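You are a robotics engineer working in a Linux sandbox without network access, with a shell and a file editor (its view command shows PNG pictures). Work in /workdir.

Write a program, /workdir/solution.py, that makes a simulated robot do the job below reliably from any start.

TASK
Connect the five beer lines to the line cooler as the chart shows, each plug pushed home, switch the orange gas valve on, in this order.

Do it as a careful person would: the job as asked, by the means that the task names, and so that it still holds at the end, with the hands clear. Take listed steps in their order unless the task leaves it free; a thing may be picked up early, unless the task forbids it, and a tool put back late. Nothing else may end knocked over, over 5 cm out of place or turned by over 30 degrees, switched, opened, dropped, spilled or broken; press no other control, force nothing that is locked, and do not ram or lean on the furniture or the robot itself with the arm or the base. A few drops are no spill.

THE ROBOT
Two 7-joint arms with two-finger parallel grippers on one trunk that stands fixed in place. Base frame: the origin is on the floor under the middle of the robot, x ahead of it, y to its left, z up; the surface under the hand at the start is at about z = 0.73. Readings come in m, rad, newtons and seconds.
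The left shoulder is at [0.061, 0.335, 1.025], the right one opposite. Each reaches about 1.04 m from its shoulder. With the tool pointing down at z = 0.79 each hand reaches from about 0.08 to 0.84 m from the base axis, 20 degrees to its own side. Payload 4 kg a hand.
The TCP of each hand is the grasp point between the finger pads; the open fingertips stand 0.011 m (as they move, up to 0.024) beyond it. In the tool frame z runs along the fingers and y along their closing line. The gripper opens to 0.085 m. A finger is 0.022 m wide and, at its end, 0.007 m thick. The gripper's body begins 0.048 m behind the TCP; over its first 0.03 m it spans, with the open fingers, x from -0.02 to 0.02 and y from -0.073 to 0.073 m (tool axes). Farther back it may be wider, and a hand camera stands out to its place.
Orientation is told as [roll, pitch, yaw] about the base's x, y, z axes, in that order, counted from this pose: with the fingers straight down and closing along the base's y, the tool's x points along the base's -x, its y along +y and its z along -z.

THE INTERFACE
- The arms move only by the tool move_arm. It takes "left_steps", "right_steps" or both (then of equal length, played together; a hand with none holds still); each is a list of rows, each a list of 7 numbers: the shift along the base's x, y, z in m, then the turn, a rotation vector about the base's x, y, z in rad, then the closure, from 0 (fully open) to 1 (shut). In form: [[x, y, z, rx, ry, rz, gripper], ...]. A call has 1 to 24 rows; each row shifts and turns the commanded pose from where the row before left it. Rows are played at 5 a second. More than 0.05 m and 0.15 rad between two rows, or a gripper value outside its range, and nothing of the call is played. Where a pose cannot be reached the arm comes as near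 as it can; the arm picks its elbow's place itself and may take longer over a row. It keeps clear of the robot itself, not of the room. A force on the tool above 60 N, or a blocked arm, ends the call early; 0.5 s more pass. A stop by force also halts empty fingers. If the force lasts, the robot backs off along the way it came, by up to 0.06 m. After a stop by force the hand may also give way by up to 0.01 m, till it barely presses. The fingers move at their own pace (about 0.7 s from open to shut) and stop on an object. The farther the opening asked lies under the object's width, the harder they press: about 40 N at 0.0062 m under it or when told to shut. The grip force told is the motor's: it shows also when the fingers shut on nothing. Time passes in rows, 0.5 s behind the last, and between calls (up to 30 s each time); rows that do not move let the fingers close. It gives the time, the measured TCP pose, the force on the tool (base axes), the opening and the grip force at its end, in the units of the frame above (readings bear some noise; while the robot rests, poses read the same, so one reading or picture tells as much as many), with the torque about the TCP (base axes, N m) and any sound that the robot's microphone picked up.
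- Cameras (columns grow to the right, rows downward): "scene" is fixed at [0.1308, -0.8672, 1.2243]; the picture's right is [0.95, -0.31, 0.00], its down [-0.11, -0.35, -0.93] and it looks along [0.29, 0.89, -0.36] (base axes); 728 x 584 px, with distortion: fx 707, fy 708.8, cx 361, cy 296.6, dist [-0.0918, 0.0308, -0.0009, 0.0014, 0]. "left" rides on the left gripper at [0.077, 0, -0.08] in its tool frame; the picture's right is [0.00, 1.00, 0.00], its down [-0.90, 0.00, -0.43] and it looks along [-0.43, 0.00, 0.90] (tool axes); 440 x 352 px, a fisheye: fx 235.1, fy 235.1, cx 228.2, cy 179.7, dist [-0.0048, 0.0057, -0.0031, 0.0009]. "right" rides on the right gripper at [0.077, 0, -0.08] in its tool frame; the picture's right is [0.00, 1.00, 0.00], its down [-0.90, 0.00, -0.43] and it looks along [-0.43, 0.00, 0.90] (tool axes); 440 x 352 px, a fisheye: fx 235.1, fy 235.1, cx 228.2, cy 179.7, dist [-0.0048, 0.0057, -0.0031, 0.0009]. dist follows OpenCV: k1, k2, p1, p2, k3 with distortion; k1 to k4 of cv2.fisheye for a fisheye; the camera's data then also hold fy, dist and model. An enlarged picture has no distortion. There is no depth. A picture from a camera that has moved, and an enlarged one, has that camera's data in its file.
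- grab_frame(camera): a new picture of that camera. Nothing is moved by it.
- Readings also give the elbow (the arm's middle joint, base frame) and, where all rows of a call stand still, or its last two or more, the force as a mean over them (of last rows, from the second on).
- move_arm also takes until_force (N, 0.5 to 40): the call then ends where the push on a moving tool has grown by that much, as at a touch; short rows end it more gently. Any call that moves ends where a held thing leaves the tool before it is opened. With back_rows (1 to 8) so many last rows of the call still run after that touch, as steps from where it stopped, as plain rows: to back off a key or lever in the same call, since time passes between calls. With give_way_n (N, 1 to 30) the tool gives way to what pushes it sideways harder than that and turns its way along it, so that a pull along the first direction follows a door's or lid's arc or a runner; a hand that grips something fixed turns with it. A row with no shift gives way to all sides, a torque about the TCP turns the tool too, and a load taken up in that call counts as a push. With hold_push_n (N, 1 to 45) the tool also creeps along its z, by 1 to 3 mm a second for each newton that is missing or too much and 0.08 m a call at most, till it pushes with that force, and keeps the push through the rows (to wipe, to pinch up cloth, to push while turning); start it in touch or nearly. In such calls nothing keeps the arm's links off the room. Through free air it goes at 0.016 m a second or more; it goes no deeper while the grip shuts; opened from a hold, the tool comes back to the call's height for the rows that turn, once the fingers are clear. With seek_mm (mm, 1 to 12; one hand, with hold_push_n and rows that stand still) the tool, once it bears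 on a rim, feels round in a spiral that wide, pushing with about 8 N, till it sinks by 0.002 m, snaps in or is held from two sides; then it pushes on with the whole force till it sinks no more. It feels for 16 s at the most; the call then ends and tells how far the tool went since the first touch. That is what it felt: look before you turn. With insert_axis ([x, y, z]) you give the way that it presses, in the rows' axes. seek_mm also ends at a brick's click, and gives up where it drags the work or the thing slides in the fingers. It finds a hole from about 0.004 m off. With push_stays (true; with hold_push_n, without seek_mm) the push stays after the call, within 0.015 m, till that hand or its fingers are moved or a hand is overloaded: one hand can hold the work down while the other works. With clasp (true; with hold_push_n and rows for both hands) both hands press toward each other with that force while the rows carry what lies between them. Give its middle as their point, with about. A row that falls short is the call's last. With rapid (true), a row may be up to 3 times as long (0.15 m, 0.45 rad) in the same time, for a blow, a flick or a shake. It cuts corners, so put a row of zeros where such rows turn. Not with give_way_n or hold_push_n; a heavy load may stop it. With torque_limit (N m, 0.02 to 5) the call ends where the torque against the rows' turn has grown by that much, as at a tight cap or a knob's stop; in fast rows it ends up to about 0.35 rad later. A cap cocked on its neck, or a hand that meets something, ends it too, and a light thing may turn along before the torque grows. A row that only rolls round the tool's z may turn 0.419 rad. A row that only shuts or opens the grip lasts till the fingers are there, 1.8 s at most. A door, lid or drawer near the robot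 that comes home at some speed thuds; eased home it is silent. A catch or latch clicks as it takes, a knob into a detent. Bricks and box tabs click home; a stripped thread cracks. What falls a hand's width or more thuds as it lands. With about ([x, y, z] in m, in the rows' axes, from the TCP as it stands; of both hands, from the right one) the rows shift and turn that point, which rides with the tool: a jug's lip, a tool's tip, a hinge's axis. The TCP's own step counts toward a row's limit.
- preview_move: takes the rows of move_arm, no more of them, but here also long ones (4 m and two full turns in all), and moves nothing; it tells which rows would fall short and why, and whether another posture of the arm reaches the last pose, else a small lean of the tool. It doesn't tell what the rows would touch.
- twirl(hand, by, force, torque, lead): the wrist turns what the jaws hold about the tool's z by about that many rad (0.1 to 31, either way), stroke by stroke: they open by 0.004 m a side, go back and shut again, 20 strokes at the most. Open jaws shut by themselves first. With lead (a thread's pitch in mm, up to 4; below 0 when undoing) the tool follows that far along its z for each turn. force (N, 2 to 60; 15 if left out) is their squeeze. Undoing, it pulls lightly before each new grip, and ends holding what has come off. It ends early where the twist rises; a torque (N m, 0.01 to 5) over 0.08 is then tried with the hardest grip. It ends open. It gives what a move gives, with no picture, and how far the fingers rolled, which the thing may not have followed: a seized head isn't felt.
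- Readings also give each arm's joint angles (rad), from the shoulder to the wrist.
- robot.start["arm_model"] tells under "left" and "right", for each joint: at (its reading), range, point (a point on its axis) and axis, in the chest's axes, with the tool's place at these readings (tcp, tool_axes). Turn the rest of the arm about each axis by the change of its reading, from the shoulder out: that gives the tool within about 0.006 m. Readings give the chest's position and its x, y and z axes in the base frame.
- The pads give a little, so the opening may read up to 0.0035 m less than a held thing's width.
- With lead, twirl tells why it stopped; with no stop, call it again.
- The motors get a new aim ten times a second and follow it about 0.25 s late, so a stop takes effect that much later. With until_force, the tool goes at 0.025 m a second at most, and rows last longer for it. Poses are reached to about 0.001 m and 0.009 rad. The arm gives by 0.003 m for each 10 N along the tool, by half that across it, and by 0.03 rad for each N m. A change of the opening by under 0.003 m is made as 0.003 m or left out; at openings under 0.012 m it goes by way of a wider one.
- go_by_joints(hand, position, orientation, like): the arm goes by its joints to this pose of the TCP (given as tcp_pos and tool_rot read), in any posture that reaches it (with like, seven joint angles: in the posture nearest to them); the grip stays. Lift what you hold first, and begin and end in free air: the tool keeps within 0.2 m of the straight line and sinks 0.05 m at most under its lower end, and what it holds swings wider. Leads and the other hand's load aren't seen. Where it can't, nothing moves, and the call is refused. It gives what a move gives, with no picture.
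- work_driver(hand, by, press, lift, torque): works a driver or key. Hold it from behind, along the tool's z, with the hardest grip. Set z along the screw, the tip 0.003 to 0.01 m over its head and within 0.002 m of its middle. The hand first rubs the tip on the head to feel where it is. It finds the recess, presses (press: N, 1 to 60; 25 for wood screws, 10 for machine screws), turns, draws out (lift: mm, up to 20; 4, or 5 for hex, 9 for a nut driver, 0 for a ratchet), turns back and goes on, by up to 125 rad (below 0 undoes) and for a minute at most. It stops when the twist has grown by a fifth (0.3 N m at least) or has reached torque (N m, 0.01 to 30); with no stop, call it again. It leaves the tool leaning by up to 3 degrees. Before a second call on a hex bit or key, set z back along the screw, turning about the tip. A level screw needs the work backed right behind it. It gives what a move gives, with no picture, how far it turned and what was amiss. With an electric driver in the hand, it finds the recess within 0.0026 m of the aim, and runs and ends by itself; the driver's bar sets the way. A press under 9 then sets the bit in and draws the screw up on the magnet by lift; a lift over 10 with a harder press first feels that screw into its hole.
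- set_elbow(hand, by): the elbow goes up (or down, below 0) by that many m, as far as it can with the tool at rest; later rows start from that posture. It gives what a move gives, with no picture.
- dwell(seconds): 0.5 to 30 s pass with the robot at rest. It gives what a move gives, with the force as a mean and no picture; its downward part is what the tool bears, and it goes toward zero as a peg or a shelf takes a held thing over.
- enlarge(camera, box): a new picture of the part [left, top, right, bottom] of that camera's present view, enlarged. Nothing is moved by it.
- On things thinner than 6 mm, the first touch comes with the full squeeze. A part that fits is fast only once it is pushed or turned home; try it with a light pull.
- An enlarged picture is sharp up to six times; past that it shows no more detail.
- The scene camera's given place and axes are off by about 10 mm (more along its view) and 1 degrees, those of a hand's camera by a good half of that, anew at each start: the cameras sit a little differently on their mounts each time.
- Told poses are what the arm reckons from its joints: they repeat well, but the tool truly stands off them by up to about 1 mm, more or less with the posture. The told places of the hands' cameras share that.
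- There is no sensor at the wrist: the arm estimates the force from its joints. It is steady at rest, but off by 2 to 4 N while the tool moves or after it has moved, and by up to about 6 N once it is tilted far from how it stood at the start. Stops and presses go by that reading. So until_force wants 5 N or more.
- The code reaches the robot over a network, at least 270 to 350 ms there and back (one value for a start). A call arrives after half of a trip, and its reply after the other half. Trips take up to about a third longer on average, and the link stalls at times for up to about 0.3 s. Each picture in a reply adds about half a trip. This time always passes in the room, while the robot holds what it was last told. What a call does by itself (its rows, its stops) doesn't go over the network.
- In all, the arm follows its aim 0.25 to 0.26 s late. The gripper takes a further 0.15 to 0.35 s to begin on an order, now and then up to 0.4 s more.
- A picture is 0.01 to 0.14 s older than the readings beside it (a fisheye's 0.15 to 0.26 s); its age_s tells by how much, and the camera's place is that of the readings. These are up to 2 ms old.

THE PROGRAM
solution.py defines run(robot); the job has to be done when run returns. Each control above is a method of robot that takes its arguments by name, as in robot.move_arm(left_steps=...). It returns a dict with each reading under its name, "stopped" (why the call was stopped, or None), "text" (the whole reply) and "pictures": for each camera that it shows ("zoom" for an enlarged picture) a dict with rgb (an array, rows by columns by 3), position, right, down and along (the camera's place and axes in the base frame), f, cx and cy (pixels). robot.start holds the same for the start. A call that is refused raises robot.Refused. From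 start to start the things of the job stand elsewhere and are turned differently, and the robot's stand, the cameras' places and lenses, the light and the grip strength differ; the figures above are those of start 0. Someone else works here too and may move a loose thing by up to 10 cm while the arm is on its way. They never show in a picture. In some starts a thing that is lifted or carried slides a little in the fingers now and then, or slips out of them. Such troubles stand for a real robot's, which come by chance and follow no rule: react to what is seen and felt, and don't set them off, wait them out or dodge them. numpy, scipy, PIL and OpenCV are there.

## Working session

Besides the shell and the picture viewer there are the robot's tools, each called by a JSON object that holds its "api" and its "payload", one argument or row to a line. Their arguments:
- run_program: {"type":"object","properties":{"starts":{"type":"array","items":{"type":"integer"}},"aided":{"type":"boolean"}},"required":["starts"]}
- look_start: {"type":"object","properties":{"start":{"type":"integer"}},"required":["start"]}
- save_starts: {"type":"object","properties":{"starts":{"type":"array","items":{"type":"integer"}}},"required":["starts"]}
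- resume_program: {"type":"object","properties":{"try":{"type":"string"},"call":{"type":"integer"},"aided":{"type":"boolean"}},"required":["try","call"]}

Start 0 reads:
time: 0.0
left_tcp_pos: [0.4251, 0.1737, 1.1334]
left_tool_rot: [0.0, 0.0, -0.002]
left_wrist_force: [0.0, 0.0, 0.0]
left_ft_torque: [0.0, 0.0, 0.0]
left_finger_gap: 0.0852
left_grasp_force: 0.0
left_joint angles: [0.099, 0.223, -0.4, 1.344, 0.087, 1.592, 2.655]
left_elbow: [0.1509, 0.3269, 1.436]
right_tcp_pos: [0.3884, -0.2464, 1.1387]
right_tool_rot: [0.0, -0.002, 0.0]
right_wrist_force: [0.0, 0.0, 0.0]
right_ft_torque: [0.0, 0.0, 0.0]
right_finger_gap: 0.0852
right_grasp_force: 0.1
right_joint angles: [-0.843, 0.41, -1.611, 1.475, 0.412, 1.672, 2.416]
right_elbow: [0.1589, -0.4589, 1.4129]
chest position: [0.0, 0.0001, 1.0247]
chest axes: [[1.0, 0.0004, 0.0], [-0.0004, 1.0, 0.0], [0.0, 0.0, 1.0]]
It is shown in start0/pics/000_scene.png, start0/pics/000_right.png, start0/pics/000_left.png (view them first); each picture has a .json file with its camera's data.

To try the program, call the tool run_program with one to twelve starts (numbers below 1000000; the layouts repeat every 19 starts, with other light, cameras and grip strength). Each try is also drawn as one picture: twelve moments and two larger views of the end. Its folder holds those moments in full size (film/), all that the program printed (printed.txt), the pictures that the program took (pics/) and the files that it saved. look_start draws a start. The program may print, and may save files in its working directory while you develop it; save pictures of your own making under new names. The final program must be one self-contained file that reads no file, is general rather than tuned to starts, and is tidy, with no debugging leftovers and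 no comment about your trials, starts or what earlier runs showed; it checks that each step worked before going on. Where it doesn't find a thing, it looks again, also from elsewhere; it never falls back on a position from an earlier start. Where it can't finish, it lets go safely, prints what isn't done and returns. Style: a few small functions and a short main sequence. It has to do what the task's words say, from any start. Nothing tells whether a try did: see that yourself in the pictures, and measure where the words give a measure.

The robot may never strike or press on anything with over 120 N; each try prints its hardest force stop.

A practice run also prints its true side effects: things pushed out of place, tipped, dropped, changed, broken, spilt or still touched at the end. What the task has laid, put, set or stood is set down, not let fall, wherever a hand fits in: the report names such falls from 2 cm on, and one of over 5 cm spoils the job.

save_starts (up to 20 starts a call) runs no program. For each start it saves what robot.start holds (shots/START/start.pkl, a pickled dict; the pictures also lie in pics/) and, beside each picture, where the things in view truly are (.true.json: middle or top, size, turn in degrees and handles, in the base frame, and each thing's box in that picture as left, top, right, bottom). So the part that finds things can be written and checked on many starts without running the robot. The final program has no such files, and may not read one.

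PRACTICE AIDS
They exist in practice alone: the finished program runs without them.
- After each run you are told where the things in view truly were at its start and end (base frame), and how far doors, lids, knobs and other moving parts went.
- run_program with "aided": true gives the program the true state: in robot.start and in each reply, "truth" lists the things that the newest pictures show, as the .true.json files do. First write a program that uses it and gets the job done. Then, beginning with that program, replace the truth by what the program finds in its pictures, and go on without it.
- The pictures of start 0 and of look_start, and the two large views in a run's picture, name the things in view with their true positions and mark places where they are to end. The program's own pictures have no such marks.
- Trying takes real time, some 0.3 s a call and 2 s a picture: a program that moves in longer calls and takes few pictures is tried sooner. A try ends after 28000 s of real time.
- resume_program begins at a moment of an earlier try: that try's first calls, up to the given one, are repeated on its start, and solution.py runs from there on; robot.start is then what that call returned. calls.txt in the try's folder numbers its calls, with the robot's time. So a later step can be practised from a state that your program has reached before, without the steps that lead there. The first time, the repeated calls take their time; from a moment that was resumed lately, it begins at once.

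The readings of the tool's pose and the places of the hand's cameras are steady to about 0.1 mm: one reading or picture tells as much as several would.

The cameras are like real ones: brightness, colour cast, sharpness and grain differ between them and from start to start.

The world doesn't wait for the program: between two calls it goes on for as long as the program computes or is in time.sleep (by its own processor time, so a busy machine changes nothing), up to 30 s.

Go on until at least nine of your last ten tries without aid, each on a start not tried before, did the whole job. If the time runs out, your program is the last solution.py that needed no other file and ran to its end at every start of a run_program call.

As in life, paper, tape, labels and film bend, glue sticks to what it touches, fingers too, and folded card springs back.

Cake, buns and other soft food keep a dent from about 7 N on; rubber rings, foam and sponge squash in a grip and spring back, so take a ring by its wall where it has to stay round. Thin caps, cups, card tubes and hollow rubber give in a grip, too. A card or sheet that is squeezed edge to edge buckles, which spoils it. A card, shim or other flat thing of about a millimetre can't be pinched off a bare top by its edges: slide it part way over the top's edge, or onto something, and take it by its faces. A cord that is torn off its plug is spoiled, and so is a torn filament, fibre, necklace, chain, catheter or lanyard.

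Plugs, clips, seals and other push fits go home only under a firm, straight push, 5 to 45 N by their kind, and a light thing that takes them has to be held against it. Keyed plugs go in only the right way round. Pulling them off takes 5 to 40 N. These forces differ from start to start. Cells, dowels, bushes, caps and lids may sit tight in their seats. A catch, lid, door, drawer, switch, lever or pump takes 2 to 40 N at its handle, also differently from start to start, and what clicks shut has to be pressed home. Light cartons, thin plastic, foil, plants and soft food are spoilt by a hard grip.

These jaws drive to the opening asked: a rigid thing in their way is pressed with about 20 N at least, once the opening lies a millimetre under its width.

```bash
cd /workdir; ls -laR . | head -50; cat start0/pics/*.json; nproc; free -g; python3 -c "import cv2, scipy, numpy; print(cv2.__version__, scipy.__version__, numpy.__version__)"; pip list 2>/dev/null
```

```text
.:
total 16
drwxr-xr-x  4 agent agent 4096 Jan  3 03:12 .
drwxr-xr-x 22 root  root  4096 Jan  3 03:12 ..
drwxr-xr-x  2 agent agent 4096 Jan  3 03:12 pics
drwxr-xr-x  3 agent agent 4096 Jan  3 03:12 start0

./pics:
total 8
drwxr-xr-x 2 agent agent 4096 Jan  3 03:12 .
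drwxr-xr-x 4 agent agent 4096 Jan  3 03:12 ..

./start0:
total 12
drwxr-xr-x 3 agent agent 4096 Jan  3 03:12 .
drwxr-xr-x 4 agent agent 4096 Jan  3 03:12 ..
drwxr-xr-x 2 agent agent 4096 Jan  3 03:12 pics

./start0/pics:
total 1044
drwxr-xr-x 2 agent agent   4096 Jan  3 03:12 .
drwxr-xr-x 3 agent agent   4096 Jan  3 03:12 ..
-rw-r--r-- 1 agent agent    270 Jan  1  1970 000_left.json
-rw-r--r-- 1 agent agent 239732 Jan  1  1970 000_left.png
-rw-r--r-- 1 agent agent    271 Jan  1  1970 000_right.json
-rw-r--r-- 1 agent agent 252247 Jan  1  1970 000_right.png
-rw-r--r-- 1 agent agent    277 Jan  1  1970 000_scene.json
-rw-r--r-- 1 agent agent 551355 Jan  1  1970 000_scene.png
{"position": [0.3485, 0.1734, 1.2142], "right": [0.0004, 1.0, -0.0007], "down": [0.9024, 0.0, 0.4309], "along": [0.4309, -0.0008, -0.9024], "f": 235.1, "cx": 228.2, "cy": 179.7, "fy": 235.1, "dist": [-0.0048, 0.0057, -0.0031, 0.0009], "model": "fisheye", "age_s": 0.223}{"position": [0.3114, -0.2448, 1.2178], "right": [-0.001, 1.0, -0.001], "down": [0.902, 0.0013, 0.4319], "along": [0.4319, -0.0005, -0.902], "f": 235.1, "cx": 228.2, "cy": 179.7, "fy": 235.1, "dist": [-0.0048, 0.0057, -0.0031, 0.0009], "model": "fisheye", "age_s": 0.224}{"position": [0.1308, -0.8672, 1.2243], "right": [0.9517, -0.3071, 0.0], "down": [-0.112, -0.3471, -0.9311], "along": [0.2859, 0.8861, -0.3647], "f": 707.0, "cx": 361.0, "cy": 296.6, "fy": 708.8, "dist": [-0.0918, 0.0308, -0.0009, 0.0014, 0], "model": "radial", "age_s": 0.097}2
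               total        used        free      shared  buff/cache   available
Mem:               3           0           3           0           0           3
Swap:              0           0           0
4.12.0 1.16.1 2.3.5
```

View /workdir/start0/pics/000_scene.png

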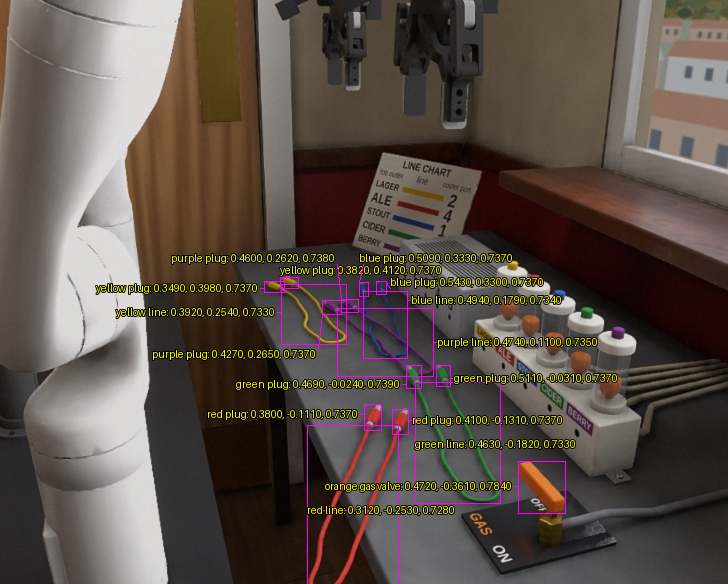

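View /workdir/start0/pics/000_right.png

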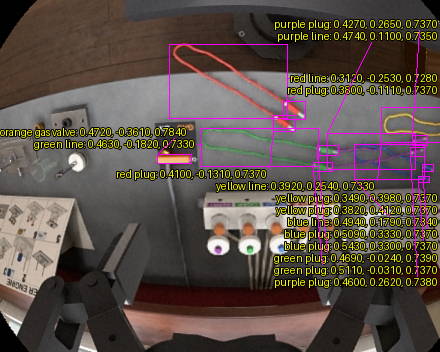

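View /workdir/start0/pics/000_left.png

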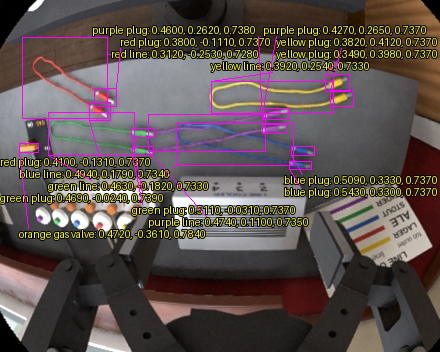

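{"api": "save_starts", "payload": {
  "starts": [0,1,2,3,4,5,6,7,8,9,10,11,12,13,14,15,16,17,18]
}}

```text
shots/0: start.pkl, pics/000_scene.true.json, pics/000_right.true.json, pics/000_left.true.json
shots/1: start.pkl, pics/000_scene.true.json, pics/000_right.true.json, pics/000_left.true.json
shots/2: start.pkl, pics/000_scene.true.json, pics/000_right.true.json, pics/000_left.true.json
shots/3: start.pkl, pics/000_scene.true.json, pics/000_right.true.json, pics/000_left.true.json
shots/4: start.pkl, pics/000_scene.true.json, pics/000_right.true.json, pics/000_left.true.json
shots/5: start.pkl, pics/000_scene.true.json, pics/000_right.true.json, pics/000_left.true.json
shots/6: start.pkl, pics/000_scene.true.json, pics/000_right.true.json, pics/000_left.true.json
shots/7: start.pkl, pics/000_scene.true.json, pics/000_right.true.json, pics/000_left.true.json
shots/8: start.pkl, pics/000_scene.true.json, pics/000_right.true.json, pics/000_left.true.json
shots/9: start.pkl, pics/000_scene.true.json, pics/000_right.true.json, pics/000_left.true.json
shots/10: start.pkl, pics/000_scene.true.json, pics/000_right.true.json, pics/000_left.true.json
shots/11: start.pkl, pics/000_scene.true.json, pics/000_right.true.json, pics/000_left.true.json
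shots/12: start.pkl, pics/000_scene.true.json, pics/000_right.true.json, pics/000_left.true.json
shots/13: start.pkl, pics/000_scene.true.json, pics/000_right.true.json, pics/000_left.true.json
shots/14: start.pkl, pics/000_scene.true.json, pics/000_right.true.json, pics/000_left.true.json
shots/15: start.pkl, pics/000_scene.true.json, pics/000_right.true.json, pics/000_left.true.json
shots/16: start.pkl, pics/000_scene.true.json, pics/000_right.true.json, pics/000_left.true.json
shots/17: start.pkl, pics/000_scene.true.json, pics/000_right.true.json, pics/000_left.true.json
shots/18: start.pkl, pics/000_scene.true.json, pics/000_right.true.json, pics/000_left.true.json
```

```bash
cd /workdir; ls shots/0 shots/0/pics; cat shots/0/pics/000_scene.true.json; python3 -c "
import pickle
s=pickle.load(open('shots/0/start.pkl','rb'))
for k,v in s.items():
    if k=='pictures':
        for c,p in v.items(): print(c,{a:(b if a!='rgb' else b.shape) for a,b in p.items()})
    else: print(k,v)
"
```

```text
shots/0:
pics
start.pkl

shots/0/pics:
000_left.json
000_left.png
000_left.true.json
000_right.json
000_right.png
000_right.true.json
000_scene.json
000_scene.png
000_scene.true.json
{"time_s": 0.0, "things": [{"name": "yellow line", "centre": [0.392, 0.254, 0.733], "corners": [[0.361, 0.377, 0.737], [0.382, 0.135, 0.732], [0.414, 0.138, 0.732], [0.392, 0.391, 0.737]], "top_z": 0.737, "box": [281, 284, 346, 344]}, {"name": "yellow plug", "centre": [0.349, 0.398, 0.737], "size": [0.015, 0.015, 0.052], "yaw": -154.0, "tilt": 90, "foot_top_z": [0.73, 0.745], "box": [264, 281, 284, 292]}, {"name": "yellow plug", "centre": [0.382, 0.412, 0.737], "size": [0.015, 0.015, 0.052], "yaw": 28.0, "tilt": 90, "foot_top_z": [0.73, 0.745], "box": [280, 277, 298, 288]}, {"name": "red line", "centre":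 [0.312, -0.253, 0.728], "corners": [[0.238, -0.347, 0.704], [0.255, -0.362, 0.714], [0.397, -0.151, 0.737], [0.367, -0.131, 0.737]], "top_z": 0.737, "box": [307, 425, 398, 596]}, {"name": "red plug", "centre": [0.38, -0.111, 0.737], "size": [0.015, 0.015, 0.052], "yaw": -34.0, "tilt": 90, "foot_top_z": [0.727, 0.747], "box": [364, 404, 381, 430]}, {"name": "red plug", "centre": [0.41, -0.131, 0.737], "size": [0.015, 0.015, 0.052], "yaw": -33.0, "tilt": 90, "foot_top_z": [0.727, 0.747], "box": [392, 409, 408, 434]}, {"name": "blue line", "centre": [0.494, 0.179, 0.734], "corners": [[0.455, 0.067, 0.733], [0.485, 0.058, 0.732], [0.539, 0.307, 0.737], [0.504, 0.309, 0.737]], "top_z": 0.737, "box": [363, 291, 407, 358]}, {"name": "blue plug", "centre": [0.509, 0.333, 0.737], "size": [0.015, 0.015, 0.052], "yaw": 166.0, "tilt": 90, "foot_top_z": [0.729, 0.746], "box": [359, 282, 368, 296]}, {"name": "blue plug", "centre": [0.543, 0.33, 0.737], "size": [0.015, 0.015, 0.052], "yaw": 163.0, "tilt": 90, "foot_top_z": [0.73, 0.745], "box": [376, 281, 386, 294]}, {"name": "green line", "centre": [0.463, -0.182, 0.733], "corners": [[0.428, -0.298, 0.732], [0.455, -0.304, 0.732], [0.507, -0.055, 0.737], [0.466, -0.048, 0.738]], "top_z": 0.738, "box": [415, 382, 500, 503]}, {"name": "green plug", "centre": [0.469, -0.024, 0.739], "size": [0.015, 0.015, 0.052], "yaw": 115.0, "tilt": 92, "foot_top_z": [0.73, 0.747], "box": [406, 365, 421, 388]}, {"name": "green plug", "centre": [0.511, -0.031, 0.737], "size": [0.015, 0.015, 0.052], "yaw": -4.0, "tilt": 90, "foot_top_z": [0.73, 0.745], "box": [436, 365, 450, 386]}, {"name": "purple line", "centre": [0.474, 0.11, 0.735], "corners": [[0.433, 0.242, 0.737], [0.478, -0.011, 0.733], [0.506, -0.006, 0.733], [0.465, 0.239, 0.739]], "top_z": 0.739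, "box": [337, 308, 433, 376]}, {"name": "purple plug", "centre": [0.427, 0.265, 0.737], "size": [0.015, 0.015, 0.052], "yaw": -166.0, "tilt": 90, "foot_top_z": [0.729, 0.746], "box": [322, 300, 341, 314]}, {"name": "purple plug", "centre": [0.46, 0.262, 0.738], "size": [0.015, 0.015, 0.052], "yaw": -59.0, "tilt": 87, "foot_top_z": [0.729, 0.747], "box": [341, 299, 358, 312]}, {"name": "orange gas valve", "centre": [0.472, -0.361, 0.784], "handles": [[0.472, -0.347, 0.784]], "moves": "turns", "axis": [0.0, 0.0, 1.0], "pivot": [0.472, -0.385, 0.776], "now": 0.0, "shut_open": [0.0, 90.0], "box": [518, 461, 565, 513]}]}stopped None
text time: 0.0
left_tcp_pos: [0.4251, 0.1737, 1.1334]
left_tool_rot: [0.0, 0.0, -0.002]
left_wrist_force: [0.0, 0.0, 0.0]
left_ft_torque: [0.0, 0.0, 0.0]
left_finger_gap: 0.0852
left_grasp_force: 0.0
left_joint angles: [0.099, 0.223, -0.4, 1.344, 0.087, 1.592, 2.655]
left_elbow: [0.1509, 0.3269, 1.436]
right_tcp_pos: [0.3884, -0.2464, 1.1387]
right_tool_rot: [0.0, -0.002, 0.0]
right_wrist_force: [0.0, 0.0, 0.0]
right_ft_torque: [0.0, 0.0, 0.0]
right_finger_gap: 0.0852
right_grasp_force: 0.1
right_joint angles: [-0.843, 0.41, -1.611, 1.475, 0.412, 1.672, 2.416]
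right_elbow: [0.1589, -0.4589, 1.4129]
chest position: [0.0, 0.0001, 1.0247]
chest axes: [[1.0, 0.0004, 0.0], [-0.0004, 1.0, 0.0], [0.0, 0.0, 1.0]]
time 0.0
left_tcp_pos [0.4251, 0.1737, 1.1334]
left_tool_rot [0.0, 0.0, -0.002]
left_wrist_force [0.0, 0.0, 0.0]
left_ft_torque [0.0, 0.0, 0.0]
left_finger_gap 0.0852
left_grasp_force 0.0
left_joint angles [0.099, 0.223, -0.4, 1.344, 0.087, 1.592, 2.655]
left_elbow [0.1509, 0.3269, 1.436]
right_tcp_pos [0.3884, -0.2464, 1.1387]
right_tool_rot [0.0, -0.002, 0.0]
right_wrist_force [0.0, 0.0, 0.0]
right_ft_torque [0.0, 0.0, 0.0]
right_finger_gap 0.0852
right_grasp_force 0.1
right_joint angles [-0.843, 0.41, -1.611, 1.475, 0.412, 1.672, 2.416]
right_elbow [0.1589, -0.4589, 1.4129]
chest position [0.0, 0.0001, 1.0247]
chest axes [[1.0, 0.0004, 0.0], [-0.0004, 1.0, 0.0], [0.0, 0.0, 1.0]]
scene {'position': array([ 0.1308, -0.8672,  1.2243]), 'right': array([ 0.9517, -0.3071,  0.    ]), 'down': array([-0.112 , -0.3471, -0.9311]), 'along': array([ 0.2859,  0.8861, -0.3647]), 'f': 707.0, 'cx': 361.0, 'cy': 296.6, 'fy': 708.8, 'dist': array([-0.0918,  0.0308, -0.0009,  0.0014,  0.    ]), 'model': 'radial', 'age_s': 0.097, 'rgb': (584, 728, 3)}
right {'position': array([ 0.3114, -0.2448,  1.2178]), 'right': array([-0.001,  1.   , -0.001]), 'down': array([0.902 , 0.0013, 0.4319]), 'along': array([ 4.319e-01, -5.000e-04, -9.020e-01]), 'f': 235.1, 'cx': 228.2, 'cy': 179.7, 'fy': 235.1, 'dist': array([-0.0048,  0.0057, -0.0031,  0.0009]), 'model': 'fisheye', 'age_s': 0.224, 'rgb': (352, 440, 3)}
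left {'position': array([0.3485, 0.1734, 1.2142]), 'right': array([ 4.e-04,  1.e+00, -7.e-04]), 'down': array([0.9024, 0.    , 0.4309]), 'along': array([ 4.309e-01, -8.000e-04, -9.024e-01]), 'f': 235.1, 'cx': 228.2, 'cy': 179.7, 'fy': 235.1, 'dist': array([-0.0048,  0.0057, -0.0031,  0.0009]), 'model': 'fisheye', 'age_s': 0.223, 'rgb': (352, 440, 3)}
arm_model {'left': {'at': [0.09948, 0.22305, -0.39951, 1.34321, 0.08709, 1.59244, 2.65517], 'range': [[-3.05433, 3.05433], [-2.19911, 2.19911], [-3.05433, 3.05433], [0.03491, 2.53073], [-3.05433, 3.05433], [-2.04204, 2.04204], [-3.05433, 3.05433]], 'point': [[0.06, 0.33, -0.1284], [0.0605, 0.3353, 0.0], [0.1075, 0.3371, 0.2052], [0.1508, 0.3268, 0.4109], [0.3319, 0.2235, 0.4159], [0.4253, 0.1736, 0.4182], [0.4253, 0.1736, 0.2507]], 'axis': [[0.0, 0.0, -1.0], [0.0994, 0.9951, 0.0], [0.2202, -0.022, 0.9752], [0.469, 0.879, -0.0861], [0.8829, -0.469, 0.0215], [0.4691, 0.8831, 0.0009], [0.0002, 0.0009, -1.0]], 'slides': [False, False, False, False, False, False, False], 'tcp': [0.4253, 0.1737, 0.1087], 'tool_axes': [[-1.0, 0.0019, -0.0002], [0.0019, 1.0, 0.0009], [0.0002, 0.0009, -1.0]]}, 'right': {'at': [-0.84317, 0.40998, -1.61111, 1.47568, 0.41242, 1.6729, 2.41501], 'range': [[-3.05433, 3.05433], [-2.19911, 2.19911], [-3.05433, 3.05433], [0.03491, 2.53073], [-3.05433, 3.05433], [-2.04204, 2.04204], [-3.05433, 3.05433]], 'point': [[0.06, -0.33, -0.1284], [0.056, -0.3336, 0.0], [0.107, -0.4004, 0.1929], [0.1587, -0.4589, 0.3884], [0.3096, -0.317, 0.4125], [0.3882, -0.2468, 0.4234], [0.3883, -0.2466, 0.2559]], 'axis': [[0.0, 0.0, 1.0], [0.7468, 0.6651, 0.0], [-0.2651, 0.2976, -0.9171], [-0.6395, 0.6576, 0.3982], [-0.7436, -0.6607, -0.1031], [-0.6642, 0.7476, -0.0005], [-0.0012, -0.0004, 1.0]], 'slides': [False, False, False, False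, False, False, False], 'tcp': [0.3885, -0.2466, 0.1139], 'tool_axes': [[-1.0, 0.0003, -0.0012], [0.0003, 1.0, 0.0004], [0.0012, 0.0004, -1.0]]}}
```

```bash
cd /workdir; mkdir -p v; python3 -c "
import pickle,cv2,numpy as np
for g in range(0,19,4):
    ims=[]
    for i in range(g,g+4):
        s=pickle.load(open(f'shots/{min(i,18)}/start.pkl','rb'))
        ims.append(s['pictures']['scene']['rgb'][...,::-1])
    cv2.imwrite(f'v/sc{g}.png',np.vstack([np.hstack(ims[:2]),np.hstack(ims[2:])]))
"
```

```text
(no output)
```

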